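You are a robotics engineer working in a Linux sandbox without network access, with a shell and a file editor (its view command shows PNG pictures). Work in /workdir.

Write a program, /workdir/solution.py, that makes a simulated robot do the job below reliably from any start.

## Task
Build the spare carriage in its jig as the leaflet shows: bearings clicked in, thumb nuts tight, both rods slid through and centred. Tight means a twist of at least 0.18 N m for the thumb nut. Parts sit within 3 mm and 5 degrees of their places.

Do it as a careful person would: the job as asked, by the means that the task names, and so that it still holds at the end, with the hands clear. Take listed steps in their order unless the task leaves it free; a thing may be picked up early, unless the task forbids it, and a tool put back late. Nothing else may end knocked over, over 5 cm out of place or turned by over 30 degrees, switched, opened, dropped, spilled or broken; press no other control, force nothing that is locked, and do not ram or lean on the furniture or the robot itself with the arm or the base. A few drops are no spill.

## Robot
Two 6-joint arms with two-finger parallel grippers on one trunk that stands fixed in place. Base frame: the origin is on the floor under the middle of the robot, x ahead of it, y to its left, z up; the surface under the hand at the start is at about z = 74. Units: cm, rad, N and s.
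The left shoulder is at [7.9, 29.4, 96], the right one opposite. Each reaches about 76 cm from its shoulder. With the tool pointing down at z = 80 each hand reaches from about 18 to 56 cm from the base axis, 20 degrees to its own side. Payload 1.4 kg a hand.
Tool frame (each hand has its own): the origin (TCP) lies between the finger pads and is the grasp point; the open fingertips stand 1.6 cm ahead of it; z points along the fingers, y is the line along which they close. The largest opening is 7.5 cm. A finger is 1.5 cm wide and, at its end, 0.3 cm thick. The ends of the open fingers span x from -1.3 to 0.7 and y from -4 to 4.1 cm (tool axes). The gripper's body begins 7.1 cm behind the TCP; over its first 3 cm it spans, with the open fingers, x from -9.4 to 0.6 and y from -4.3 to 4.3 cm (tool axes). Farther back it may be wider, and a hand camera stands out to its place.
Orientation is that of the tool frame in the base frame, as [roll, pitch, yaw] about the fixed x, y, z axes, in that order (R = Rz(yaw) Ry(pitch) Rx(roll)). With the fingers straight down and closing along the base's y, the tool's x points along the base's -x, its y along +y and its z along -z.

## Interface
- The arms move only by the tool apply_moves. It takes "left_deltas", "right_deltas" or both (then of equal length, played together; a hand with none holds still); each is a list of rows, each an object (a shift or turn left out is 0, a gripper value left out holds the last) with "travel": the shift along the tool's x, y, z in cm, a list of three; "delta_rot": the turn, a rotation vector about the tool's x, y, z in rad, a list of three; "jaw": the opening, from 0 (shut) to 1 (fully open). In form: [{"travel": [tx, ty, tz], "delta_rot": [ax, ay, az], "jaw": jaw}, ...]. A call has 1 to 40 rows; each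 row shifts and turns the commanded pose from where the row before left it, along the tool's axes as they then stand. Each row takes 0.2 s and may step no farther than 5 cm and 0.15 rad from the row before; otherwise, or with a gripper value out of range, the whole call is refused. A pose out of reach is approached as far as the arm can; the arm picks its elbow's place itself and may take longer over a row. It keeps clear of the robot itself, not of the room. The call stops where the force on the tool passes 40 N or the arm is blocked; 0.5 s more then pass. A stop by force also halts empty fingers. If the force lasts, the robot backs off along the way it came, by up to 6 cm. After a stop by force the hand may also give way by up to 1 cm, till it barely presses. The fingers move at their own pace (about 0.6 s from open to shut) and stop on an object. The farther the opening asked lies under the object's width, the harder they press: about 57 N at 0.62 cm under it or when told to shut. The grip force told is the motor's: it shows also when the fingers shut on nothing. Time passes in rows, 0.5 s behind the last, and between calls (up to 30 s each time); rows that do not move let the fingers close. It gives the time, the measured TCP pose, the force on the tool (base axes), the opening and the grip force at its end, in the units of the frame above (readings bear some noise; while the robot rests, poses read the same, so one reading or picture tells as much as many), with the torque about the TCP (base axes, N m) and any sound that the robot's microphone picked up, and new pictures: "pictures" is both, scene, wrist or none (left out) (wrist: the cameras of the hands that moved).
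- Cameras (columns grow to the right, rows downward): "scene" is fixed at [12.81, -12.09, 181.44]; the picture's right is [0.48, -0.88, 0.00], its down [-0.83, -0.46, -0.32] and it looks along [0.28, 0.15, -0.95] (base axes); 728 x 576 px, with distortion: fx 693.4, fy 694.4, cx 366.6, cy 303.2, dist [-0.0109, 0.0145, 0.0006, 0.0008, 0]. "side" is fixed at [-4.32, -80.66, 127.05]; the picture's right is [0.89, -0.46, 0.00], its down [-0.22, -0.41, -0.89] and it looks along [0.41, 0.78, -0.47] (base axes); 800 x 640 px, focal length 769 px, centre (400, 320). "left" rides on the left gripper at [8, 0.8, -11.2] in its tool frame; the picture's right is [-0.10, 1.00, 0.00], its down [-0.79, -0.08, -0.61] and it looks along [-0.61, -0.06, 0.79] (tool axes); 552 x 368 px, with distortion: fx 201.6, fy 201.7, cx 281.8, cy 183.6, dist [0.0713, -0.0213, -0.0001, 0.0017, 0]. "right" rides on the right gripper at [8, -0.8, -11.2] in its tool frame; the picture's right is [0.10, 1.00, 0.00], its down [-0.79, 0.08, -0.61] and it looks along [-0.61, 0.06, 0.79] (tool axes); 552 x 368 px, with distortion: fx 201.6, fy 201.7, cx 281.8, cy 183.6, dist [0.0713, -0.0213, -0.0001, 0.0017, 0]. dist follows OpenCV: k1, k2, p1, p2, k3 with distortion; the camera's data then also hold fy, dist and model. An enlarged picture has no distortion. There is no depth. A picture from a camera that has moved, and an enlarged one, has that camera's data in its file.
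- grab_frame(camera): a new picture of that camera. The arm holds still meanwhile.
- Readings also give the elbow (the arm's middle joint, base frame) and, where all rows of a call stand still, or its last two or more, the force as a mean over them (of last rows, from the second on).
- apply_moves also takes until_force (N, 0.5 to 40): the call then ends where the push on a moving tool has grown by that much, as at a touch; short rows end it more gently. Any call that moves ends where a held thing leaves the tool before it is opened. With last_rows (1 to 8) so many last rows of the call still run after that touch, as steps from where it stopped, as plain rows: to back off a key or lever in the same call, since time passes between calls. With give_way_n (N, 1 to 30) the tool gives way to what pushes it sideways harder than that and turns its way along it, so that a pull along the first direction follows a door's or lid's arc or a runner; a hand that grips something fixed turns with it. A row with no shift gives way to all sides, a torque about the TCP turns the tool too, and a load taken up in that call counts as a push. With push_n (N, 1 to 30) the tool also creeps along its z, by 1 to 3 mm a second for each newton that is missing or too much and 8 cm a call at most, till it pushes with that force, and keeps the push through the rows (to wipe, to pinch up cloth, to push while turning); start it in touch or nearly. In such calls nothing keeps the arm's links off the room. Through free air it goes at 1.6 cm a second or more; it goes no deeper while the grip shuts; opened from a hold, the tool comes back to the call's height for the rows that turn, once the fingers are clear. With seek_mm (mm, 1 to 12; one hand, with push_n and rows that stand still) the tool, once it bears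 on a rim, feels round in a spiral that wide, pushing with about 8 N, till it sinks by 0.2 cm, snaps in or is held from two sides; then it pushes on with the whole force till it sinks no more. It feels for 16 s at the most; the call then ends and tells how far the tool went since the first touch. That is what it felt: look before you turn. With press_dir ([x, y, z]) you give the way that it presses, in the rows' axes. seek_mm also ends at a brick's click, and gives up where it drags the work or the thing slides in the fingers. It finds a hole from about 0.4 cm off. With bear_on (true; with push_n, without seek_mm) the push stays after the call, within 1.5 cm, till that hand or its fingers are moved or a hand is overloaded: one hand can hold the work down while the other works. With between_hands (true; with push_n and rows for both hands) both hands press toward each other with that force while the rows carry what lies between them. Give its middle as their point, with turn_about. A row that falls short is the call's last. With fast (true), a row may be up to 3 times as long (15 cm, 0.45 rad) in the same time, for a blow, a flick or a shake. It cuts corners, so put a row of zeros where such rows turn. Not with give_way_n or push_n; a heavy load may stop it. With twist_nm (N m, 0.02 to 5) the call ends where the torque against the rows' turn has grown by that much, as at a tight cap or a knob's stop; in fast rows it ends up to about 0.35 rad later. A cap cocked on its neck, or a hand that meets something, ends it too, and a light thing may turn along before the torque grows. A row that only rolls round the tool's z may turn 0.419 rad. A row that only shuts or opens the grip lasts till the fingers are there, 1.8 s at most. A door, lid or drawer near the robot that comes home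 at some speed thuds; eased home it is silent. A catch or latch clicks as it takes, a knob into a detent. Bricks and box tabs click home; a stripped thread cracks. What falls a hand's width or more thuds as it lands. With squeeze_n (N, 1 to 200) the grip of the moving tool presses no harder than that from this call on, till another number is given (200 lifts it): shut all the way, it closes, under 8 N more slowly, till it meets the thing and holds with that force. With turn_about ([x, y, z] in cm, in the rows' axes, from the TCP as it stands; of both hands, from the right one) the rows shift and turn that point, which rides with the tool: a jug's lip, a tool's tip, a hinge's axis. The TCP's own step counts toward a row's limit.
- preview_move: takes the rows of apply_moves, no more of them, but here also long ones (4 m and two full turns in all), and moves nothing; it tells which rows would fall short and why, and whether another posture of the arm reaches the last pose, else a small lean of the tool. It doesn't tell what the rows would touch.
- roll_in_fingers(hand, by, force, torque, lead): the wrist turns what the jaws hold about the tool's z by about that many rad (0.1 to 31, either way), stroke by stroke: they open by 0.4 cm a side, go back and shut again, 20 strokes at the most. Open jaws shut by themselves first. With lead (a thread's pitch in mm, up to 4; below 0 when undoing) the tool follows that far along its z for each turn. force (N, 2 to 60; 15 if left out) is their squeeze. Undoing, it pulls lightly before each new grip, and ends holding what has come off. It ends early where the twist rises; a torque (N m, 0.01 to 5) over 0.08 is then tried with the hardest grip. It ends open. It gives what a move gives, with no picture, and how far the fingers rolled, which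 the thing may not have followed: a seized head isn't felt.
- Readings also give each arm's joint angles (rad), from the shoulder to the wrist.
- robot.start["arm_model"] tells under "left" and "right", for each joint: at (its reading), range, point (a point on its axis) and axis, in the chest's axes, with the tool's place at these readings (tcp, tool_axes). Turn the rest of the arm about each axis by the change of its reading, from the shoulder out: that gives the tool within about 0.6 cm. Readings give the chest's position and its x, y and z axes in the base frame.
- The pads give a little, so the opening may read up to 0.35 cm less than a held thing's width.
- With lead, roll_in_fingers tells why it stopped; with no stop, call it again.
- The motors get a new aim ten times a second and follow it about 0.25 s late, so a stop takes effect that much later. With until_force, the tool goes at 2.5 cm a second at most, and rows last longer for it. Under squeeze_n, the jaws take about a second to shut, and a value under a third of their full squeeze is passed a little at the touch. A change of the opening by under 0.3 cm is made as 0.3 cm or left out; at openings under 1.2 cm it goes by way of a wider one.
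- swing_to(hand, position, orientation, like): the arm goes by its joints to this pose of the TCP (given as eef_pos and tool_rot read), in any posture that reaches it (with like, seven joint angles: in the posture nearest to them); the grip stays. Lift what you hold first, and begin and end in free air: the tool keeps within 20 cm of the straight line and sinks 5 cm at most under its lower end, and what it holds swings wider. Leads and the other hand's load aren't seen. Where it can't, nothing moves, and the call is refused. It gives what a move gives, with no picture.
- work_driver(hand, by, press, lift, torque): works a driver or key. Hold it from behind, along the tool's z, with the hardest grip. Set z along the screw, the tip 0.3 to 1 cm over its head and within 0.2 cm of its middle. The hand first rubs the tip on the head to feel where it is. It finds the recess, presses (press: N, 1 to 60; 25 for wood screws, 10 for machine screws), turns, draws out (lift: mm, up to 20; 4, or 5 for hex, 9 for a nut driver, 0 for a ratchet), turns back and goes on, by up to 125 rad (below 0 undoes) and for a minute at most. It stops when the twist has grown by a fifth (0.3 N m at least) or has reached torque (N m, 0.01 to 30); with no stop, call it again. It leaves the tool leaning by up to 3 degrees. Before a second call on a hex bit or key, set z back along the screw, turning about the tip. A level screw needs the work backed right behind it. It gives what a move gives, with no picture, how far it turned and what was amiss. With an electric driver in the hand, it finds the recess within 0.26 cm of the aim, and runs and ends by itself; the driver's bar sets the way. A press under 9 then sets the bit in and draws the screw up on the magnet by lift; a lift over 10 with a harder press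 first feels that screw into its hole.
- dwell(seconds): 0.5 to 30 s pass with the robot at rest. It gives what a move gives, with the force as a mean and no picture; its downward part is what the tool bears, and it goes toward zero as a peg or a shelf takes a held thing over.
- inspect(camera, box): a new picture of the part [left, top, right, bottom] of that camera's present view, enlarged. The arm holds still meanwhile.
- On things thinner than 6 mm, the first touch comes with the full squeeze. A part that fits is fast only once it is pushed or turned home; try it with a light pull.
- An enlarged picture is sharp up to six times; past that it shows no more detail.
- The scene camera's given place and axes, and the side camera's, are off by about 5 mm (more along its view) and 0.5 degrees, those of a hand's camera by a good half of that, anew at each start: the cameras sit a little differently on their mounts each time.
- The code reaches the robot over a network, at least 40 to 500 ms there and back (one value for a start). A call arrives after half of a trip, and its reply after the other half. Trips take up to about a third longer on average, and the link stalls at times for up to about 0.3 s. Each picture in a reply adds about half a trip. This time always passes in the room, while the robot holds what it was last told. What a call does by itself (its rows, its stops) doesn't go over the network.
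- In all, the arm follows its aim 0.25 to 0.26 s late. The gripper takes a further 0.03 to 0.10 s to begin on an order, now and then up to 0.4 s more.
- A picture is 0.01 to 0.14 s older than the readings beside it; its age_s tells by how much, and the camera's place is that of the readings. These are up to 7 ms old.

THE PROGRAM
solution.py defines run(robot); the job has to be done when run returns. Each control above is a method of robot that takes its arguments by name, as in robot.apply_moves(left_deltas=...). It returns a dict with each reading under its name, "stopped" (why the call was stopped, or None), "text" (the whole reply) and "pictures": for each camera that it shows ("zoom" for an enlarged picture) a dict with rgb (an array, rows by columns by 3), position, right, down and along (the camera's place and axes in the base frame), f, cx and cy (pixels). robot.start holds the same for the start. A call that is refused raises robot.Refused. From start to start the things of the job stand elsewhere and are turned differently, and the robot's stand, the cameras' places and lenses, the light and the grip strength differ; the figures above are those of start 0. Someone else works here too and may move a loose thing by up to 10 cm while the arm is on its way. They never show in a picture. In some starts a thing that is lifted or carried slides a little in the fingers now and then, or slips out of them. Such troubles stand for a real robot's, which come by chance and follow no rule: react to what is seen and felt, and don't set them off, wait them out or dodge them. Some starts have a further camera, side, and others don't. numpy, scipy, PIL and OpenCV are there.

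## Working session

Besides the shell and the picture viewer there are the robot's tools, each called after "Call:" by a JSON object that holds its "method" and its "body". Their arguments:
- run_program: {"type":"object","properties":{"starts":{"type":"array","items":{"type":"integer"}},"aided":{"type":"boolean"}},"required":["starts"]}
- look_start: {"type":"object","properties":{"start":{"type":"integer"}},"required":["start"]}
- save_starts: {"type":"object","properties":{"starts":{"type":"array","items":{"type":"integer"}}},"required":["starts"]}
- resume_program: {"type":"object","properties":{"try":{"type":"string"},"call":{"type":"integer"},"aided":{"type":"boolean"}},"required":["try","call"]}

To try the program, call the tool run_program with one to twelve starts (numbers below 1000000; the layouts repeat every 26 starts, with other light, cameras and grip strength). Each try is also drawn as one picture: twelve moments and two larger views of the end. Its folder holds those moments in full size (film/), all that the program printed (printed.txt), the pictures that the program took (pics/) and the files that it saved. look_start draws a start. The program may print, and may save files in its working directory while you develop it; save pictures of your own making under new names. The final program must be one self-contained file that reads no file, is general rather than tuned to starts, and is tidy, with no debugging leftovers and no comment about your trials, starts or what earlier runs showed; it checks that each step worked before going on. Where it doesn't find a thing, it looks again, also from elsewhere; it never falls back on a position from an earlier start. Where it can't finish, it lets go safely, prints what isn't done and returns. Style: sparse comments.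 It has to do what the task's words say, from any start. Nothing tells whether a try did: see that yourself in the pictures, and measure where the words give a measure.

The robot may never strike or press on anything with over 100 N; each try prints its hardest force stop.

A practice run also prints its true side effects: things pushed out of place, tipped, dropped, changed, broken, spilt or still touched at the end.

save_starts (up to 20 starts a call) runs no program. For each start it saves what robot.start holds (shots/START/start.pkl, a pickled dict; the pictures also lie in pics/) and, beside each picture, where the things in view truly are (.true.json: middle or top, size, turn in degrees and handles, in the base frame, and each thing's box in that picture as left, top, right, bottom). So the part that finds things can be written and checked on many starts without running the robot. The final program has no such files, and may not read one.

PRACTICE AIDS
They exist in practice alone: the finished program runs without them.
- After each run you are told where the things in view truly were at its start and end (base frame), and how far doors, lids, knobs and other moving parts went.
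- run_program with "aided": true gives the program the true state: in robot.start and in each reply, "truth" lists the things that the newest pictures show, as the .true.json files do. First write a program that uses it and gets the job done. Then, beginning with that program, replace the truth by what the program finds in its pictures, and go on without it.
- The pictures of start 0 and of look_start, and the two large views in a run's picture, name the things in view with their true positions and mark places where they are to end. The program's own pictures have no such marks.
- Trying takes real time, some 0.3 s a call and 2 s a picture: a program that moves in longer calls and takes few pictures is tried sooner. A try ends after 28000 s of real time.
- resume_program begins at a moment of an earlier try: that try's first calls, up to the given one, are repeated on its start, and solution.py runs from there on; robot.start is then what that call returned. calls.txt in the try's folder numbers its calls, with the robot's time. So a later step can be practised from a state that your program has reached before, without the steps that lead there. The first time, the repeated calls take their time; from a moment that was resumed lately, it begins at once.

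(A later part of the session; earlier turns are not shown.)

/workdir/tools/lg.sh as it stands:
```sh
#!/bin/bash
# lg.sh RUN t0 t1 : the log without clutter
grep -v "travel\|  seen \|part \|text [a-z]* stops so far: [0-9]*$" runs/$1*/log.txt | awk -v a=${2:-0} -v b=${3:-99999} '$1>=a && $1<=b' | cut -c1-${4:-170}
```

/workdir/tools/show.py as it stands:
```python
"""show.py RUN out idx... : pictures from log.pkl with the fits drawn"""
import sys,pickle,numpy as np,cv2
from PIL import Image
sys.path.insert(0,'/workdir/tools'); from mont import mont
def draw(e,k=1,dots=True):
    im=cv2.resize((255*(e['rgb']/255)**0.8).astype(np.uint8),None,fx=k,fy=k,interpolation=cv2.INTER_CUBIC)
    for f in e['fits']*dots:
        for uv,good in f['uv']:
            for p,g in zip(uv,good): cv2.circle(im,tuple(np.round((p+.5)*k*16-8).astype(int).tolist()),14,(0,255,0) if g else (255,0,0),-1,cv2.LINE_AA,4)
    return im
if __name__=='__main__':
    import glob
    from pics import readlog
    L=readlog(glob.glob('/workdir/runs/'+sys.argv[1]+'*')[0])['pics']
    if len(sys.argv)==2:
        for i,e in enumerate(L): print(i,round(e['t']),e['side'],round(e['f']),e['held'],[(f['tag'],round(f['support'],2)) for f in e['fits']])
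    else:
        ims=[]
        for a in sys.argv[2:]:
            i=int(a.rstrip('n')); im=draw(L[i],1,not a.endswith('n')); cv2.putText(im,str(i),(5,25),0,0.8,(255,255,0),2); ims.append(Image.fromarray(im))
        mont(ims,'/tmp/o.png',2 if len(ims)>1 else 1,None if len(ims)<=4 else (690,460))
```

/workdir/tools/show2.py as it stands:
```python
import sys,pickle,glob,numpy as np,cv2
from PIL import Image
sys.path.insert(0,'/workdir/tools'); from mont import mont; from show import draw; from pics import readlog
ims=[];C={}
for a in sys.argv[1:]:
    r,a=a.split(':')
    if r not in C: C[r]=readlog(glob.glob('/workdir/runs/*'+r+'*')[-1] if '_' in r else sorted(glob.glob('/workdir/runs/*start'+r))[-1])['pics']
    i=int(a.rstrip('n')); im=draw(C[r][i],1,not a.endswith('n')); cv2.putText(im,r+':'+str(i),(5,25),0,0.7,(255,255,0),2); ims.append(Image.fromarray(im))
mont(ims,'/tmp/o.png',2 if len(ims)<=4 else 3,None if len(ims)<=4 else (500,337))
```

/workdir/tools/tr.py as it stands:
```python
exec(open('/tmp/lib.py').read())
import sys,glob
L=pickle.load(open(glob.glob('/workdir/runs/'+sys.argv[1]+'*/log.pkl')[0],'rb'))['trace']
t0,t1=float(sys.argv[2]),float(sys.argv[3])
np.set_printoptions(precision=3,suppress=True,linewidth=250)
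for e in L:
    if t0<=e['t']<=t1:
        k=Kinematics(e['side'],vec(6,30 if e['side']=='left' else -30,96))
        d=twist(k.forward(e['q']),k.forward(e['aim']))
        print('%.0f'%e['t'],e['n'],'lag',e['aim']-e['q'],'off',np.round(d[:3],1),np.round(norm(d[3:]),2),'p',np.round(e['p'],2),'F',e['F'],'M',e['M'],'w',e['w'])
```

Call:
{"method": "run_program", "body": {"starts": [6244,6247,6248,6252,6253,6255,6257,6260,6261,6263,6264,6242]}}

```text
start 6244: the program ran to its end; ended at 1405 s after 798 calls; force stops 0; side effects: none; picture: runs/026_start6244/film.png
truly, at the start (base frame, cm): belt idler middle [59.4, 30.8, 74.7], turned -122.0 degrees; belt idler middle [47.4, 11.7, 74.7], turned -128.0 degrees; belt idler middle [43.7, -13.5, 74.7], turned -160.0 degrees; belt idler middle [37.0, 7.6, 74.7], turned -101.0 degrees; spacer middle [71.3, 32.6, 75.0], turned -147.0 degrees; spacer middle [29.3, -6.6, 75.0], turned 95.0 degrees; guide rod middle [32.3, -25.5, 76.0], turned -72.0 degrees; guide rod middle [36.5, -24.1, 76.0], turned -72.0 degrees; cover plate middle [34.2, 17.0, 75.6], turned -90.0 degrees; linear bearing middle [47.9, 33.8, 75.5], turned 36.0 degrees; linear bearing middle [38.1, 20.6, 74.7], turned 109.0 degrees; linear bearing middle [27.3, 14.7, 74.7], turned -62.0 degrees; linear bearing middle [29.6, -0.9, 74.7], turned -64.0 degrees; thumb nut middle [45.6, 24.0, 75.4], turned 56.0 degrees; thumb nut middle [41.3, 11.7, 74.6], turned -9.0 degrees; plate rest middle [34.2, 17.0, 74.7], turned -90.0 degrees
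truly, at the end (base frame, cm): belt idler middle [46.9, -1.7, 77.3], turned -126.0 degrees; belt idler middle [49.5, 1.7, 77.3], turned -149.0 degrees; belt idler middle [49.5, -1.7, 77.3], turned -134.0 degrees; belt idler middle [46.9, 1.7, 77.3], turned 159.0 degrees; spacer middle [48.2, -4.8, 77.3], turned -159.0 degrees; spacer middle [48.2, 4.8, 77.3], turned -132.0 degrees; guide rod middle [44.0, 0.1, 77.3], turned -90.0 degrees; guide rod middle [52.4, 0.1, 77.3], turned -90.0 degrees; cover plate middle [48.2, 0.0, 78.5], turned -90.0 degrees; linear bearing middle [44.0, -3.7, 77.4], turned 90.0 degrees; linear bearing middle [52.4, 3.6, 77.4], turned 90.0 degrees; linear bearing middle [44.0, 3.5, 77.4], turned -90.0 degrees; linear bearing middle [52.4, -3.6, 77.4], turned -88.0 degrees; thumb nut middle [48.2, -4.8, 79.4], turned 13.0 degrees; thumb nut middle [48.2, 4.8, 79.4], turned 60.0 degrees; rod rest middle [34.4, -24.8, 75.0], turned -72.0 degrees
done at 1405 s

start 6247: the program ran to its end; ended at 1907 s after 1006 calls; force stops 0; side effects: none; picture: runs/026_start6247/film.png
truly, at the start (base frame, cm): belt idler middle [32.7, 20.0, 74.7], turned 179.0 degrees; belt idler middle [42.2, 37.1, 74.7], turned 33.0 degrees; belt idler middle [61.4, 11.1, 74.7], turned -82.0 degrees; belt idler middle [48.6, 16.7, 75.5], turned -80.0 degrees; spacer middle [54.3, 39.5, 75.0], turned 143.0 degrees; spacer middle [42.8, 24.3, 75.0], turned -3.0 degrees; guide rod middle [44.8, -26.6, 76.0], turned -61.0 degrees; guide rod middle [48.6, -24.5, 76.0], turned -61.0 degrees; cover plate middle [40.9, 13.8, 75.6], turned -102.0 degrees; linear bearing middle [51.3, 11.5, 74.7], turned -7.0 degrees; linear bearing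 middle [39.1, 4.0, 74.7], turned -78.0 degrees; linear bearing middle [34.3, 24.9, 74.7], turned -133.0 degrees; linear bearing middle [42.8, -2.5, 74.7], turned 78.0 degrees; thumb nut middle [71.0, 32.9, 74.6], turned -23.0 degrees; thumb nut middle [56.2, 18.0, 75.5], turned 90.0 degrees; plate rest middle [40.9, 13.8, 74.7], turned -102.0 degrees
truly, at the end (base frame, cm): belt idler middle [52.0, 1.8, 77.3], turned -170.0 degrees; belt idler middle [51.9, -1.7, 77.3], turned 3.0 degrees; belt idler middle [54.5, 1.7, 77.3], turned -76.0 degrees; belt idler middle [54.5, -1.7, 77.3], turned -102.0 degrees; spacer middle [53.1, -4.8, 77.3], turned 87.0 degrees; spacer middle [53.3, 4.8, 77.3], turned -20.0 degrees; guide rod middle [49.0, 0.0, 77.3], turned 90.0 degrees; guide rod middle [57.4, -0.2, 77.3], turned 90.0 degrees; cover plate middle [53.2, 0.1, 78.5], turned -90.0 degrees; linear bearing middle [57.4, 3.6, 77.4], turned 90.0 degrees; linear bearing middle [49.0, 3.7, 77.4], turned -89.0 degrees; linear bearing middle [49.0, -3.5, 77.4], turned -90.0 degrees; linear bearing middle [57.4, -3.6, 77.4], turned 90.0 degrees; thumb nut middle [53.2, -4.8, 79.4], turned -87.0 degrees; thumb nut middle [53.3, 4.8, 79.4], turned 7.0 degrees; rod rest middle [46.7, -25.5, 75.0], turned -61.0 degrees
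done at 1907 s

start 6248: the program ran to its end; ended at 1547 s after 861 calls; force stops 0; side effects: none; picture: runs/026_start6248/film.png
truly, at the start (base frame, cm): belt idler middle [61.3, 10.1, 74.7], turned 30.0 degrees; belt idler middle [41.0, 11.4, 74.7], turned -145.0 degrees; belt idler middle [34.4, 32.3, 74.7], turned -130.0 degrees; belt idler middle [38.9, 30.9, 74.7], turned 35.0 degrees; spacer middle [50.7, 40.6, 75.0], turned 179.0 degrees; spacer middle [63.8, 31.4, 75.0], turned 71.0 degrees; guide rod middle [30.8, -11.4, 76.0], turned -103.0 degrees; guide rod middle [35.1, -12.4, 76.0], turned -103.0 degrees; cover plate middle [32.5, 15.9, 75.6], turned -88.0 degrees; linear bearing middle [31.2, 5.9, 74.7], turned 151.0 degrees; linear bearing middle [24.1, 13.2, 74.7], turned 85.0 degrees; linear bearing middle [62.9, 21.4, 74.7], turned 36.0 degrees; linear bearing middle [59.5, 40.8, 74.7], turned -116.0 degrees; thumb nut middle [36.1, 4.8, 74.6], turned -156.0 degrees; thumb nut middle [46.9, -13.2, 74.6], turned 136.0 degrees; rod rest middle [33.0, -11.9, 75.0], turned -103.0 degrees
truly, at the end (base frame, cm): belt idler middle [49.5, -1.7, 77.3], turned 20.0 degrees; belt idler middle [49.5, 1.7, 77.3], turned -146.0 degrees; belt idler middle [46.9, -1.7, 77.3], turned 85.0 degrees; belt idler middle [46.9, 1.7, 77.3], turned -117.0 degrees; spacer middle [48.1, -4.8, 77.3], turned 123.0 degrees; spacer middle [48.3, 4.8, 77.3], turned 37.0 degrees; guide rod middle [44.0, 0.0, 77.3], turned -91.0 degrees; guide rod middle [52.4, 0.0, 77.3], turned -91.0 degrees; cover plate middle [48.2, 0.0, 78.5], turned -91.0 degrees; linear bearing middle [52.4, -3.6, 77.4], turned 89.0 degrees; linear bearing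 middle [44.1, 3.7, 77.4], turned 89.0 degrees; linear bearing middle [52.5, 3.6, 77.4], turned 89.0 degrees; linear bearing middle [44.0, -3.5, 77.4], turned -90.0 degrees; thumb nut middle [48.3, 4.8, 79.4], turned 115.0 degrees; thumb nut middle [48.1, -4.8, 79.4], turned -126.0 degrees; plate rest middle [32.5, 15.9, 74.7], turned -88.0 degrees
done at 1547 s

start 6252: the program ran to its end; ended at 1764 s after 1166 calls; force stops 0; side effects: none; picture: runs/026_start6252/film.png
truly, at the start (base frame, cm): belt idler middle [31.5, 13.0, 74.7], turned 9.0 degrees; belt idler middle [53.8, 13.8, 75.5], turned 40.0 degrees; belt idler middle [66.4, -6.0, 74.7], turned -95.0 degrees; belt idler middle [72.0, 11.5, 74.7], turned 83.0 degrees; spacer middle [64.5, 20.0, 75.0], turned 120.0 degrees; spacer middle [48.8, 10.2, 75.8], turned -23.0 degrees; guide rod middle [46.2, -30.5, 76.0], turned -98.0 degrees; guide rod middle [50.5, -31.1, 76.0], turned -98.0 degrees; cover plate middle [38.0, 10.9, 75.6], turned -92.0 degrees; linear bearing middle [47.9, 5.5, 74.7], turned 88.0 degrees; linear bearing middle [67.4, 36.8, 74.7], turned 30.0 degrees; linear bearing middle [42.1, -6.2, 74.7], turned -126.0 degrees; linear bearing middle [38.5, 0.7, 74.7], turned 89.0 degrees; thumb nut middle [43.4, 24.1, 74.6], turned 39.0 degrees; thumb nut middle [35.7, -7.6, 74.6], turned 160.0 degrees; carriage base middle [53.2, -5.0, 77.8], turned -90.0 degrees
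truly, at the end (base frame, cm): belt idler middle [51.9, -6.6, 77.3], turned -34.0 degrees; belt idler middle [54.5, -6.6, 77.3], turned 13.0 degrees; belt idler middle [54.5, -3.3, 77.3], turned -127.0 degrees; belt idler middle [51.9, -3.3, 77.3], turned 68.0 degrees; spacer middle [53.2, -0.1, 77.3], turned 109.0 degrees; spacer middle [53.2, -9.8, 77.3], turned -39.0 degrees; guide rod middle [49.0, -5.1, 77.3], turned -90.0 degrees; guide rod middle [57.4, -5.0, 77.3], turned -90.0 degrees; cover plate middle [53.2, -5.0, 78.5], turned -89.0 degrees; linear bearing middle [57.4, -1.4, 77.4], turned 90.0 degrees; linear bearing middle [49.0, -8.5, 77.4], turned -89.0 degrees; linear bearing middle [57.4, -8.6, 77.4], turned -90.0 degrees; linear bearing middle [49.0, -1.3, 77.4], turned 89.0 degrees; thumb nut middle [53.2, -9.8, 79.4], turned -1.0 degrees; thumb nut middle [53.2, -0.2, 79.4], turned 105.0 degrees; rod rest middle [48.3, -30.7, 75.0], turned -98.0 degrees
done at 1764 s

start 6253: the program ran to its end; ended at 190 s after 119 calls; force stops 0; side effects: pc bearing2 is still touched; picture: runs/026_start6253/film.png
truly, at the start (base frame, cm): belt idler middle [59.1, 3.7, 74.7], turned -127.0 degrees; belt idler middle [34.3, 40.7, 74.7], turned 22.0 degrees; belt idler middle [53.8, 29.2, 75.5], turned 7.0 degrees; belt idler middle [38.8, -12.5, 74.7], turned 19.0 degrees; spacer middle [62.9, 22.8, 75.0], turned 85.0 degrees; spacer middle [52.5, 10.9, 75.0], turned -175.0 degrees; guide rod middle [37.3, -28.5, 76.0], turned -75.0 degrees; guide rod middle [41.6, -27.3, 76.0], turned -75.0 degrees; cover plate middle [34.2, 17.0, 75.6], turned -90.0 degrees; linear bearing middle [46.8, 10.7, 74.7], turned 147.0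 degrees; linear bearing middle [25.7, 14.9, 74.7], turned 102.0 degrees; linear bearing middle [37.3, 30.6, 74.7], turned -94.0 degrees; linear bearing middle [33.3, 30.1, 74.7], turned -13.0 degrees; thumb nut middle [40.7, 12.1, 74.6], turned -25.0 degrees; thumb nut middle [57.1, 9.1, 74.6], turned 118.0 degrees; rod rest middle [39.4, -27.9, 75.0], turned -75.0 degrees
truly, at the end (base frame, cm): belt idler middle [59.1, 3.7, 74.7], turned -127.0 degrees; belt idler middle [34.3, 40.7, 74.7], turned 22.0 degrees; belt idler middle [53.8, 29.2, 75.5], turned 7.0 degrees; belt idler middle [38.8, -12.5, 74.7], turned 19.0 degrees; spacer middle [62.9, 22.8, 75.0], turned 85.0 degrees; spacer middle [52.5, 10.9, 75.0], turned -175.0 degrees; guide rod middle [37.3, -28.5, 76.0], turned -75.0 degrees; guide rod middle [41.6, -27.3, 76.0], turned -75.0 degrees; cover plate middle [34.2, 17.0, 75.6], turned -90.0 degrees; linear bearing middle [52.4, 3.6, 77.4], turned 90.0 degrees; linear bearing middle [25.7, 14.9, 74.7], turned 102.0 degrees; linear bearing middle [37.6, 30.6, 79.4], turned -94.0 degrees; linear bearing middle [33.3, 30.1, 74.7], turned -13.0 degrees; thumb nut middle [40.7, 12.1, 74.6], turned -25.0 degrees; thumb nut middle [57.1, 9.1, 74.6], turned 118.0 degrees; plate rest middle [34.2, 17.0, 74.7], turned -90.0 degrees
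_pickle.PicklingError: Can't pickle <class '<run_path>.Pose'>: import of module '<run_path>' failed at 190 s

start 6255: the program ran to its end; ended at 1628 s after 833 calls; force stops 0; side effects: none; picture: runs/026_start6255/film.png
truly, at the start (base frame, cm): belt idler middle [57.3, 38.8, 74.7], turned 35.0 degrees; belt idler middle [60.4, 8.0, 74.7], turned -81.0 degrees; belt idler middle [38.0, -9.2, 74.7], turned -173.0 degrees; belt idler middle [38.3, 25.5, 74.7], turned 108.0 degrees; spacer middle [40.0, 30.7, 75.0], turned 99.0 degrees; spacer middle [62.0, 34.4, 75.0], turned -84.0 degrees; guide rod middle [34.8, -23.2, 76.0], turned -124.0 degrees; guide rod middle [38.4, -25.7, 76.0], turned -124.0 degrees; cover plate middle [30.1, 11.8, 75.6], turned -82.0 degrees; linear bearing middle [30.3, 36.6, 74.7], turned -63.0 degrees; linear bearing middle [61.3, -1.5, 74.7], turned -117.0 degrees; linear bearing middle [55.2, 10.9, 74.7], turned 77.0 degrees; linear bearing middle [29.3, 28.3, 74.7], turned 141.0 degrees; thumb nut middle [39.6, 19.2, 74.6], turned -18.0 degrees; thumb nut middle [38.6, 7.2, 74.6], turned -142.0 degrees; rod rest middle [36.6, -24.4, 75.0], turned -124.0 degrees
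truly, at the end (base frame, cm): belt idler middle [46.9, -1.7, 77.3], turned 11.0 degrees; belt idler middle [49.5, 1.6, 77.3], turned -103.0 degrees; belt idler middle [49.5, -1.7, 77.3], turned -179.0 degrees; belt idler middle [46.9, 1.7, 77.3], turned -12.0 degrees; spacer middle [48.2, 4.8, 77.3], turned 68.0 degrees; spacer middle [48.1, -4.8, 77.3], turned -126.0 degrees; guide rod middle [44.0, -0.1, 77.3], turned -90.0 degrees; guide rod middle [52.4, -0.2, 77.3], turned -90.0 degrees; cover plate middle [48.1, 0.0, 78.5], turned -90.0 degrees; linear bearing middle [44.0, -3.6, 77.4], turned -90.0 degrees; linear bearing middle [52.4, -3.6, 77.4], turned -90.0 degrees; linear bearing middle [52.4, 3.6, 77.4], turned 90.0 degrees; linear bearing middle [44.0, 3.6, 77.4], turned 90.0 degrees; thumb nut middle [48.2, -4.8, 79.4], turned -52.0 degrees; thumb nut middle [48.2, 4.8, 79.4], turned -139.0 degrees; rod rest middle [36.6, -24.4, 75.0], turned -124.0 degrees
done at 1628 s

start 6257: the program ran to its end; ended at 1472 s after 820 calls; force stops 0; side effects: none; picture: runs/026_start6257/film.png
truly, at the start (base frame, cm): belt idler middle [54.7, 33.8, 75.5], turned -25.0 degrees; belt idler middle [35.5, 6.4, 74.7], turned -177.0 degrees; belt idler middle [59.9, 3.9, 74.7], turned -68.0 degrees; belt idler middle [55.2, 16.7, 75.5], turned 82.0 degrees; spacer middle [40.4, 9.9, 75.0], turned 4.0 degrees; spacer middle [29.9, 31.8, 75.0], turned 129.0 degrees; guide rod middle [28.7, -16.0, 76.0], turned -76.0 degrees; guide rod middle [32.9, -14.9, 76.0], turned -76.0 degrees; cover plate middle [35.1, 15.8, 75.6], turned -92.0 degrees; linear bearing middle [34.3, -1.7, 74.7], turned -106.0 degrees; linear bearing middle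 [35.1, 27.3, 74.7], turned 172.0 degrees; linear bearing middle [29.8, 5.4, 74.7], turned -113.0 degrees; linear bearing middle [61.2, 20.1, 74.7], turned 129.0 degrees; thumb nut middle [50.1, 15.1, 75.4], turned -147.0 degrees; thumb nut middle [60.5, 12.4, 74.6], turned 112.0 degrees; rod rest middle [30.8, -15.4, 75.0], turned -76.0 degrees
truly, at the end (base frame, cm): belt idler middle [46.9, -1.7, 77.3], turned -78.0 degrees; belt idler middle [49.5, -1.7, 77.3], turned -172.0 degrees; belt idler middle [49.5, 1.7, 77.3], turned -38.0 degrees; belt idler middle [46.9, 1.7, 77.3], turned 112.0 degrees; spacer middle [48.1, 4.8, 77.3], turned 24.0 degrees; spacer middle [48.3, -4.8, 77.3], turned 116.0 degrees; guide rod middle [44.0, 0.0, 77.3], turned -89.0 degrees; guide rod middle [52.4, 0.1, 77.3], turned -89.0 degrees; cover plate middle [48.2, 0.1, 78.5], turned -89.0 degrees; linear bearing middle [52.5, -3.6, 77.4], turned -89.0 degrees; linear bearing middle [44.1, -3.7, 77.4], turned 91.0 degrees; linear bearing middle [44.0, 3.5, 77.4], turned -89.0 degrees; linear bearing middle [52.4, 3.6, 77.4], turned 91.0 degrees; thumb nut middle [48.2, 4.8, 79.4], turned 108.0 degrees; thumb nut middle [48.3, -4.8, 79.4], turned 81.0 degrees; rod rest middle [30.8, -15.5, 75.0], turned -76.0 degrees
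done at 1472 s

start 6260: the program ran to its end; ended at 1660 s after 1069 calls; force stops 0; side effects: pc base was pushed out of place; picture: runs/026_start6260/film.png
truly, at the start (base frame, cm): belt idler middle [44.8, 5.6, 74.7], turned -102.0 degrees; belt idler middle [42.9, 13.4, 74.7], turned 146.0 degrees; belt idler middle [54.1, 4.8, 75.5], turned 72.0 degrees; belt idler middle [57.9, -1.4, 74.7], turned -35.0 degrees; spacer middle [67.4, -4.7, 75.0], turned 1.0 degrees; spacer middle [42.4, 26.0, 75.0], turned 144.0 degrees; guide rod middle [39.8, -35.8, 76.0], turned -91.0 degrees; guide rod middle [44.2, -35.9, 76.0], turned -91.0 degrees; cover plate middle [37.4, -4.3, 75.6], turned -94.0 degrees; linear bearing middle [39.8, 6.3, 74.7], turned -40.0 degrees; linear bearing middle [58.5, 20.9, 75.5], turned 65.0 degrees; linear bearing middle [43.8, -16.3, 74.7], turned 32.0 degrees; linear bearing middle [41.3, -22.1, 74.7], turned -34.0 degrees; thumb nut middle [65.8, -14.1, 74.6], turned 94.0 degrees; thumb nut middle [30.6, 1.6, 74.6], turned -27.0 degrees; rod rest middle [42.0, -35.8, 75.0], turned -91.0 degrees
truly, at the end (base frame, cm): belt idler middle [63.5, -8.6, 76.8], turned -45.0 degrees; belt idler middle [66.9, -8.5, 76.2], turned -162.0 degrees; belt idler middle [66.8, -5.9, 76.2], turned 170.0 degrees; belt idler middle [63.5, -6.0, 76.8], turned 58.0 degrees; spacer middle [60.4, -7.4, 77.4], turned 117.0 degrees; spacer middle [69.8, -7.2, 75.7], turned -169.0 degrees; guide rod middle [39.7, -35.8, 76.0], turned -91.0 degrees; guide rod middle [57.5, -21.5, 76.2], turned 92.0 degrees; cover plate middle [65.3, -7.3, 77.8], turned -179.0 degrees; linear bearing middle [61.7, -11.5, 77.2], turned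 1.0 degrees; linear bearing middle [68.8, -11.4, 76.0], turned -180.0 degrees; linear bearing middle [61.5, -3.1, 77.2], turned 1.0 degrees; linear bearing middle [68.6, -3.0, 76.0], turned 1.0 degrees; thumb nut middle [60.8, -7.4, 79.5], turned -111.0 degrees; thumb nut middle [52.5, -10.1, 76.4], turned -72.0 degrees; plate rest middle [37.4, -4.3, 74.7], turned -94.0 degrees
STUCK no nut could be found at 1216 s
STUCK no nut could be found at 1402 s
STUCK a rod could not be centred at 1659 s
<run_path>.Stuck: a rod could not be centred at 1659 s

start 6261: the program ran to its end; ended at 1827 s after 1015 calls; force stops 0; side effects: none; picture: runs/026_start6261/film.png
truly, at the start (base frame, cm): belt idler middle [32.1, 19.3, 74.7], turned -16.0 degrees; belt idler middle [67.0, 27.4, 74.7], turned 75.0 degrees; belt idler middle [57.1, 29.2, 75.5], turned 106.0 degrees; belt idler middle [27.0, -3.7, 74.7], turned -109.0 degrees; spacer middle [36.1, 20.3, 75.0], turned -106.0 degrees; spacer middle [61.0, 5.3, 75.0], turned 99.0 degrees; guide rod middle [39.8, -28.4, 76.0], turned -77.0 degrees; guide rod middle [44.1, -27.4, 76.0], turned -77.0 degrees; cover plate middle [35.6, 9.3, 75.6], turned -105.0 degrees; linear bearing middle [29.7, 27.2, 74.7], turned -52.0 degrees; linear bearing middle [33.6, -0.5, 74.7], turned 31.0 degrees; linear bearing middle [51.6, 26.9, 75.5], turned -68.0 degrees; linear bearing middle [61.8, 35.9, 74.7], turned -165.0 degrees; thumb nut middle [62.3, 23.7, 74.6], turned -54.0 degrees; thumb nut middle [53.3, 6.5, 74.6], turned 67.0 degrees; plate rest middle [35.6, 9.3, 74.7], turned -105.0 degrees
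truly, at the end (base frame, cm): belt idler middle [49.5, -6.7, 77.3], turned -37.0 degrees; belt idler middle [46.9, -3.3, 77.3], turned 39.0 degrees; belt idler middle [57.1, 29.2, 75.5], turned 106.0 degrees; belt idler middle [49.5, -3.3, 77.3], turned 133.0 degrees; spacer middle [48.2, -9.9, 77.3], turned -125.0 degrees; spacer middle [48.1, -0.2, 77.3], turned 98.0 degrees; guide rod middle [44.0, -5.0, 77.3], turned 90.0 degrees; guide rod middle [52.4, -5.1, 77.3], turned 90.0 degrees; cover plate middle [48.2, -5.1, 78.5], turned -90.0 degrees; linear bearing middle [44.0, -8.6, 77.4], turned -90.0 degrees; linear bearing middle [52.4, -1.4, 77.4], turned 90.0 degrees; linear bearing middle [52.4, -8.6, 77.4], turned -90.0 degrees; linear bearing middle [44.0, -1.4, 77.4], turned -88.0 degrees; thumb nut middle [48.2, -9.8, 79.4], turned -99.0 degrees; thumb nut middle [48.2, -0.2, 79.4], turned 45.0 degrees; rod rest middle [42.0, -27.9, 75.0], turned -77.0 degrees
STUCK no idler could be found at 800 s
done at 1827 s

start 6263: the program ran to its end; ended at 1504 s after 893 calls; force stops 0; side effects: none; picture: runs/026_start6263/film.png
truly, at the start (base frame, cm): belt idler middle [66.6, 30.8, 74.7], turned -13.0 degrees; belt idler middle [54.8, 18.9, 75.5], turned 177.0 degrees; belt idler middle [36.3, 0.5, 74.7], turned -103.0 degrees; belt idler middle [54.7, 12.0, 74.7], turned -176.0 degrees; spacer middle [60.8, 26.6, 75.8], turned -153.0 degrees; spacer middle [63.4, 8.0, 75.0], turned 171.0 degrees; guide rod middle [42.2, -22.2, 76.0], turned -68.0 degrees; guide rod middle [46.2, -20.5, 76.0], turned -68.0 degrees; cover plate middle [38.9, 22.5, 75.6], turned -104.0 degrees; linear bearing middle [37.8, -7.9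, 74.7], turned 164.0 degrees; linear bearing middle [44.8, 12.4, 74.7], turned 109.0 degrees; linear bearing middle [58.4, 34.7, 75.5], turned -84.0 degrees; linear bearing middle [50.9, 29.2, 75.5], turned -69.0 degrees; thumb nut middle [66.9, 18.4, 74.6], turned 157.0 degrees; thumb nut middle [41.7, 2.0, 74.6], turned -136.0 degrees; plate rest middle [38.9, 22.5, 74.7], turned -104.0 degrees
truly, at the end (base frame, cm): belt idler middle [52.0, -1.6, 77.3], turned -41.0 degrees; belt idler middle [51.9, 1.7, 77.3], turned -164.0 degrees; belt idler middle [54.6, -1.6, 77.3], turned -117.0 degrees; belt idler middle [54.5, 1.8, 77.3], turned 152.0 degrees; spacer middle [53.3, -4.7, 77.3], turned 176.0 degrees; spacer middle [53.3, 4.9, 77.3], turned 163.0 degrees; guide rod middle [49.1, 0.0, 77.3], turned 90.0 degrees; guide rod middle [57.4, 0.0, 77.3], turned 90.0 degrees; cover plate middle [53.2, 0.1, 78.5], turned -89.0 degrees; linear bearing middle [57.4, -3.6, 77.4], turned 91.0 degrees; linear bearing middle [57.4, 3.6, 77.4], turned 90.0 degrees; linear bearing middle [49.0, -3.6, 77.4], turned -90.0 degrees; linear bearing middle [49.0, 3.6, 77.4], turned -90.0 degrees; thumb nut middle [53.2, -4.8, 79.4], turned 135.0 degrees; thumb nut middle [53.2, 4.8, 79.4], turned -130.0 degrees; plate rest middle [38.9, 22.5, 74.7], turned -104.0 degrees
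done at 1504 s

start 6264: the program ran to its end; ended at 1468 s after 867 calls; force stops 0; side effects: none; picture: runs/026_start6264/film.png
truly, at the start (base frame, cm): belt idler middle [52.5, 30.8, 74.7], turned 161.0 degrees; belt idler middle [57.4, 29.5, 74.7], turned 94.0 degrees; belt idler middle [63.2, 15.7, 74.7], turned 25.0 degrees; belt idler middle [33.6, -5.4, 74.7], turned -165.0 degrees; spacer middle [31.8, 28.9, 75.0], turned -141.0 degrees; spacer middle [38.5, -15.6, 75.0], turned -59.0 degrees; guide rod middle [38.1, -37.9, 76.0], turned -104.0 degrees; guide rod middle [42.4, -38.9, 76.0], turned -104.0 degrees; cover plate middle [34.2, 8.7, 75.6], turned -87.0 degrees; linear bearing middle [65.9, 22.5, 74.7], turned -93.0 degrees; linear bearing middle [38.4, 29.8, 74.7], turned 115.0 degrees; linear bearing middle [27.4, 0.6, 74.7], turned -67.0 degrees; linear bearing middle [53.7, 14.2, 75.5], turned 162.0 degrees; thumb nut middle [34.6, 19.6, 74.6], turned 73.0 degrees; thumb nut middle [39.7, 21.0, 74.6], turned 58.0 degrees; plate rest middle [34.2, 8.7, 74.7], turned -87.0 degrees
truly, at the end (base frame, cm): belt idler middle [47.0, -11.7, 77.3], turned 140.0 degrees; belt idler middle [46.9, -8.3, 77.3], turned 70.0 degrees; belt idler middle [49.6, -11.7, 77.3], turned -3.0 degrees; belt idler middle [49.6, -8.3, 77.3], turned 84.0 degrees; spacer middle [48.3, -14.7, 77.3], turned -179.0 degrees; spacer middle [48.2, -5.2, 77.3], turned -49.0 degrees; guide rod middle [44.0, -9.9, 77.3], turned -90.0 degrees; guide rod middle [52.4, -10.0, 77.3], turned -90.0 degrees; cover plate middle [48.2, -9.9, 78.5], turned -90.0 degrees; linear bearing middle [44.0, -6.4, 77.4], turned -90.0 degrees; linear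 bearing middle [44.1, -13.6, 77.4], turned 90.0 degrees; linear bearing middle [52.5, -13.5, 77.4], turned -90.0 degrees; linear bearing middle [52.4, -6.3, 77.4], turned 90.0 degrees; thumb nut middle [48.3, -14.8, 79.4], turned 41.0 degrees; thumb nut middle [48.2, -5.2, 79.4], turned 53.0 degrees; rod rest middle [40.2, -38.4, 75.0], turned -104.0 degrees
done at 1468 s

start 6242: the program ran to its end; ended at 2345 s after 1327 calls; force stops 0; side effects: none; picture: runs/026_start6242/film.png
truly, at the start (base frame, cm): belt idler middle [48.4, -0.5, 74.7], turned 151.0 degrees; belt idler middle [42.0, 11.4, 75.5], turned -88.0 degrees; belt idler middle [36.9, -10.3, 74.7], turned -161.0 degrees; belt idler middle [39.1, -1.4, 74.7], turned -166.0 degrees; spacer middle [73.5, 3.1, 75.0], turned 63.0 degrees; spacer middle [33.3, -10.3, 75.0], turned -7.0 degrees; guide rod middle [41.8, -39.0, 76.0], turned -94.0 degrees; guide rod middle [46.1, -39.3, 76.0], turned -94.0 degrees; cover plate middle [33.3, 6.5, 75.6], turned -92.0 degrees; linear bearing middle [33.6, -6.0, 74.7], turned -89.0 degrees; linear bearing middle [33.3, 15.8, 74.7], turned 68.0 degrees; linear bearing middle [60.1, 1.8, 74.7], turned -55.0 degrees; linear bearing middle [37.5, -22.4, 74.7], turned 73.0 degrees; thumb nut middle [61.0, 15.0, 74.6], turned 5.0 degrees; thumb nut middle [46.3, 12.6, 75.4], turned 126.0 degrees; rod rest middle [43.9, -39.2, 75.0], turned -94.0 degrees
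truly, at the end (base frame, cm): belt idler middle [49.5, -13.3, 77.3], turned 123.0 degrees; belt idler middle [46.9, -16.7, 77.3], turned -69.0 degrees; belt idler middle [49.5, -16.7, 77.3], turned -120.0 degrees; belt idler middle [46.9, -13.3, 77.3], turned 156.0 degrees; spacer middle [48.2, -19.8, 77.3], turned 32.0 degrees; spacer middle [48.1, -10.2, 77.3], turned -90.0 degrees; guide rod middle [52.4, -15.1, 77.3], turned 91.0 degrees; guide rod middle [49.8, -23.5, 76.7], turned 79.0 degrees; cover plate middle [48.2, -15.0, 78.5], turned -90.0 degrees; linear bearing middle [44.0, -11.5, 77.4], turned -89.0 degrees; linear bearing middle [44.0, -18.7, 77.4], turned -89.0 degrees; linear bearing middle [52.4, -11.4, 77.4], turned -90.0 degrees; linear bearing middle [50.0, -22.5, 76.9], turned 79.0 degrees; thumb nut middle [48.2, -19.8, 79.4], turned -41.0 degrees; thumb nut middle [48.2, -10.2, 79.4], turned 91.0 degrees; rod rest middle [43.7, -39.1, 75.0], turned -93.0 degrees
A bearing was heard to pop; it has been pressed down again, but did not click.
STUCK no rod could be found at 2335 s
done at 2345 s
```

```bash
cd /workdir; cp -r src src_v26; grep -n "CHECKPOINT nut\|STUCK\|SETBACK\|NOT DONE\|pop" runs/026_start6260/log.txt | cut -c1-120 | head -20
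```

```text
338:   609 c430 CHECKPOINT nut call 430
402:   918 c570 NOT DONE nut
435:   999 c614 NOT DONE nut
501:  1216 c740 STUCK no nut could be found
503:  1237 c744 CHECKPOINT nut call 744
550:  1402 c845 STUCK no nut could be found
746:  1659 c1069 STUCK a rod could not be centred
```

View /workdir/runs/026_start6260/film.png

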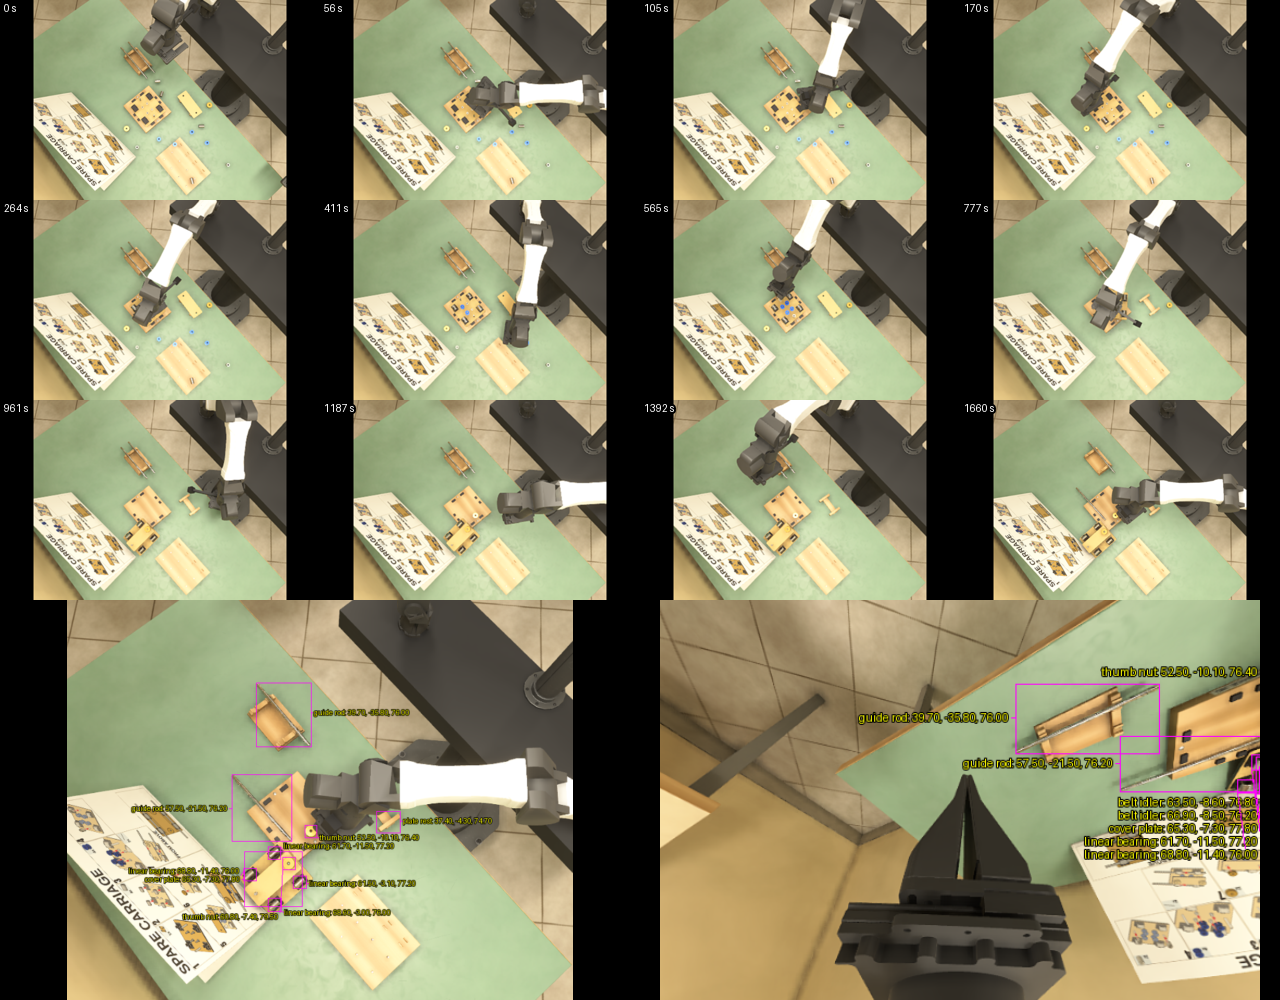

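```bash
cd /workdir && tools/lg.sh 026_start6260 640 920 150 | grep -v "regrip" | cut -c3-150
```

```text
 644 c452 lined [-0.02 -0.02 -0.06]
 646 c453   feel 0 0.50 0.06 -0.04 lead 0.15 [-0.5, -0.3, 7.5]
 649 c454 turn -0.90 False did [-0.    0.01 -0.9 ] at [-0.19  0.03 -0.05] [0.19, 0.01, 0.14] 2.42
 653 c457 CHECKPOINT let go call 457
 653 c457 strokes right 10.00 123.58 -76.42
 663 c460 sight right doubt 0.06 sup 0.82 827 [-0.04  0.13  0.1   0.39  0.44 -0.22]
 665 c462 seen at nut [0.99 0.98 0.99] 108 [ 0.12 -0.03  0.7   0.45 -0.37 -1.28]
 677 c467 turn -3.49 False did [-0.01  0.    2.8 ] at [ 0.17 -0.08  0.19] [-0.01, 0.21, 0.15] 2.46
 687 c471 seen at nut [0.89 0.91 0.12] 107 [0.29 0.   1.15 0.39 0.3  0.05]
 697 c474 turn -3.50 False did [ 0.   -0.    2.79] at [ 0.01 -0.16  0.06] [-0.07, -0.12, 0.07] 2.42
 706 c478 seen at nut [0.97 0.11 0.96] 112 [-0.1  -0.23  1.11  0.54 -0.41 -0.31]
 715 c481 turn -3.49 False did [0.01 0.   2.79] at [ 0.01 -0.16  0.11] [0.05, -0.06, 0.1] 2.50
 725 c486 seen at nut [0.96 0.4  0.97] 107 [ 0.07 -0.13  1.08  0.7  -0.65 -0.04]
 734 c488 turn -3.50 False did [0.01 0.01 2.79] at [-0.23 -0.34 -0.15] [0.25, -0.05, 0.1] 2.46
 743 c492 seen at nut [0.91 0.39 0.9 ] 113 [ 0.13 -0.25  1.1   0.54 -0.12 -1.01]
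 754 c496 turn -3.49 False did [0.01 0.01 2.8 ] at [-0.16 -0.49  0.06] [0.18, -0.04, 0.08] 2.42
 763 c500 seen at nut [0.4  0.49 0.9 ] 113 [ 0.07 -0.32  0.92  0.44  0.56 -0.18]
 777 c507 turn -3.49 False did [0.   0.02 2.8 ] at [ 0.08 -0.41 -0.09] [0.04, 0.16, 0.1] 2.46
 786 c511 seen at nut [0.9  0.2  0.91] 114 [-0.08 -0.32  0.9   0.34 -0.15 -0.18]
 795 c514 turn -3.50 False did [0.   0.   2.79] at [ 0.05 -0.27 -0.11] [-0.02, 0.09, 0.1] 2.50
 804 c518 seen at nut [0.54 0.51 0.5 ] 107 [-0.1  -0.08  0.92 -1.67 -0.37 -0.97]
 818 c525 turn -3.49 False did [-0.01  0.02  2.8 ] at [ 0.06 -0.52  0.16] [-0.14, -0.11, 0.12] 2.42
 827 c529 seen at nut [0.39 0.38 0.88] 114 [-0.11 -0.29  0.73  1.14 -0.25  1.1 ]
 838 c533 turn -3.49 False did [0.   0.01 2.8 ] at [ 0.04 -0.25  0.17] [0.19, -0.02, 0.12] 2.46
 847 c537 seen at nut [0.46 0.45 0.46] 107 [ 0.1  -0.01  0.94 -0.87 -1.25  0.46]
 865 c548 turn -3.49 False did [-0.    0.03  2.8 ] at [ 0.08 -0.62  0.24] [0.02, 0.08, 0.11] 2.50
 874 c552 seen at nut [0.56 0.54 0.48] 113 [ 0.02 -0.03  0.76  0.46  1.17 -1.48]
 882 c554 turn -3.49 False did [0.01 0.04 2.8 ] at [-0.33 -0.7  -0.04] [0.05, -0.09, 0.11] 2.42
 892 c558 seen at nut [0.22 0.16 0.17] 104 [-0.08 -0.08  0.75  0.9  -1.22  0.93]
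 901 c561 turn -3.50 True did [-0.19 -0.15  2.78] at [3.96 2.28 0.19] [0.06, -0.24, 0.28] 2.46
 911 c565 seen at nut [0.2  0.13 0.19] 105 [-0.01 -0.08  0.41 -1.57  1.14  0.03]
 918 c570 glimpse 0.27 797 [-0.03 -0.   -0.03]
 918 c570 NOT DONE nut
 918 c570 plan nut [57.   -1.52 75.35] [-1.   -0.04  0.08] right margin None merit 3.35 z [ 0.77  0.03 -0.64] y [-0.04  1.    0.  ]
```

```bash
cd /workdir && python tools/show.py 026_start6260 | awk '$2>=640 && $2<=760' ; tools/lg.sh 026_start6260 655 700 150 | grep regrip; python tools/tr.py 026_start6260 660 700 | cut -c1-220
```

```text
141 663 right 376 None [('sight', 0.82)]
142 665 right 675 None [('seated', 0.99)]
143 687 right 674 None [('seated', 0.89)]
144 706 right 674 None [('seated', 0.97)]
145 725 right 670 None [('seated', 0.96)]
146 743 right 674 None [('seated', 0.91)]
   670 c466 regrip [ 0.03  0.01 -0.06] 2.46
   690 c473 regrip [-0.11 -0.09 -0.13] 2.42
663 39 lag [-0.005  0.031 -0.026  0.018 -0.014 -0.016] off [-0.1 -0.1 -0.9] 0.03 p [53.03 -9.65 85.21] F [-12.8, -4.6, -0.9] M [0.0, -0.08, -0.06] w 3.82
665 5 lag [ 0.008  0.025  0.001 -0.01   0.015 -0.001] off [-0.2  0.1 -1.3] 0.02 p [53.08 -9.63 82.35] F [3.3, 1.4, 2.4] M [0.03, 0.16, -0.04] w 3.82
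667 4 lag [ 0.008 -0.006  0.029 -0.028  0.018  0.001] off [-0.   0.1 -0.4] 0.02 p [53.23 -9.53 81.96] F [4.7, 1.3, 1.6] M [0.04, 0.13, 0.0] w 3.82
668 2 lag [0.001 0.03  0.002 0.    0.003 0.001] off [-0.5 -0.2 -1.5] 0.03 p [52.84 -9.7  81.52] F [-1.5, -1.2, 1.3] M [-0.01, 0.01, 0.0] w 3.82
669 2 lag [ 0.001 -0.005 -0.003 -0.025  0.002  0.   ] off [0.7 0.3 0.3] 0.03 p [52.94 -9.66 81.58] F [-8.2, -4.1, -1.4] M [-0.04, 0.1, -0.01] w 3.82
670 2 lag [ 0.    -0.005 -0.003 -0.023  0.     0.001] off [0.6 0.3 0.3] 0.03 p [52.98 -9.64 81.58] F [-4.3, -2.3, -0.1] M [0.02, -0.02, 0.04] w 2.46
677 30 lag [-0.006  0.05  -0.011  0.021  0.015  0.023] off [-0.6 -0.8 -2.2] 0.07 p [53.09 -9.47 81.77] F [-10.3, -3.6, 3.0] M [-0.01, 0.21, 0.15] w 2.46
678 3 lag [-0.002 -0.002  0.012 -0.006  0.002 -0.002] off [-0.1 -0.2 -0.2] 0.0 p [53.24 -9.41 82.06] F [8.9, 2.9, 2.6] M [-0.03, 0.01, 0.04] w 2.46
680 1 lag [-0.003 -0.002  0.011 -0.006  0.003 -0.002] off [-0.  -0.2 -0.2] 0.0 p [53.24 -9.41 82.06] F [0.0, -0.1, -0.6] M [0.01, 0.02, 0.0] w 3.74
687 31 lag [ 0.005 -0.037  0.001  0.02   0.014 -0.024] off [0.  0.1 1.8] 0.04 p [52.88 -9.74 81.53] F [7.9, 3.4, -1.3] M [0.06, -0.06, -0.08] w 3.74
688 2 lag [ 0.003 -0.037 -0.01   0.     0.005 -0.014] off [0.7 0.4 2.1] 0.05 p [53.   -9.57 82.09] F [3.5, 1.7, -3.3] M [0.02, 0.02, -0.05] w 3.74
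690 2 lag [ 0.002 -0.037 -0.009  0.003  0.004 -0.012] off [0.6 0.3 2.1] 0.05 p [53.09 -9.53 82.11] F [12.0, 4.4, -0.7] M [0.02, 0.07, -0.1] w 2.42
697 30 lag [-0.002 -0.023  0.02   0.016 -0.012  0.022] off [-0.5 -0.1  0.6] 0.03 p [52.8  -9.62 82.17] F [10.6, 4.7, 0.3] M [-0.07, -0.12, 0.07] w 2.42
698 3 lag [-0.001  0.001 -0.003  0.003 -0.003 -0.003] off [-0. -0.  0.] 0.0 p [52.79 -9.67 82.1 ] F [-2.8, -1.8, 0.1] M [-0.03, -0.08, 0.02] w 2.42
699 1 lag [-0.002  0.001 -0.003  0.004 -0.003 -0.002] off [-0. -0.  0.] 0.0 p [52.81 -9.67 82.1 ] F [-1.1, -0.9, -0.1] M [0.03, -0.03, -0.02] w 3.82
```

```bash
cd /workdir && python tools/show2.py 6260:142 6260:143 6260:144 6260:146
```

```text
(no output)
```

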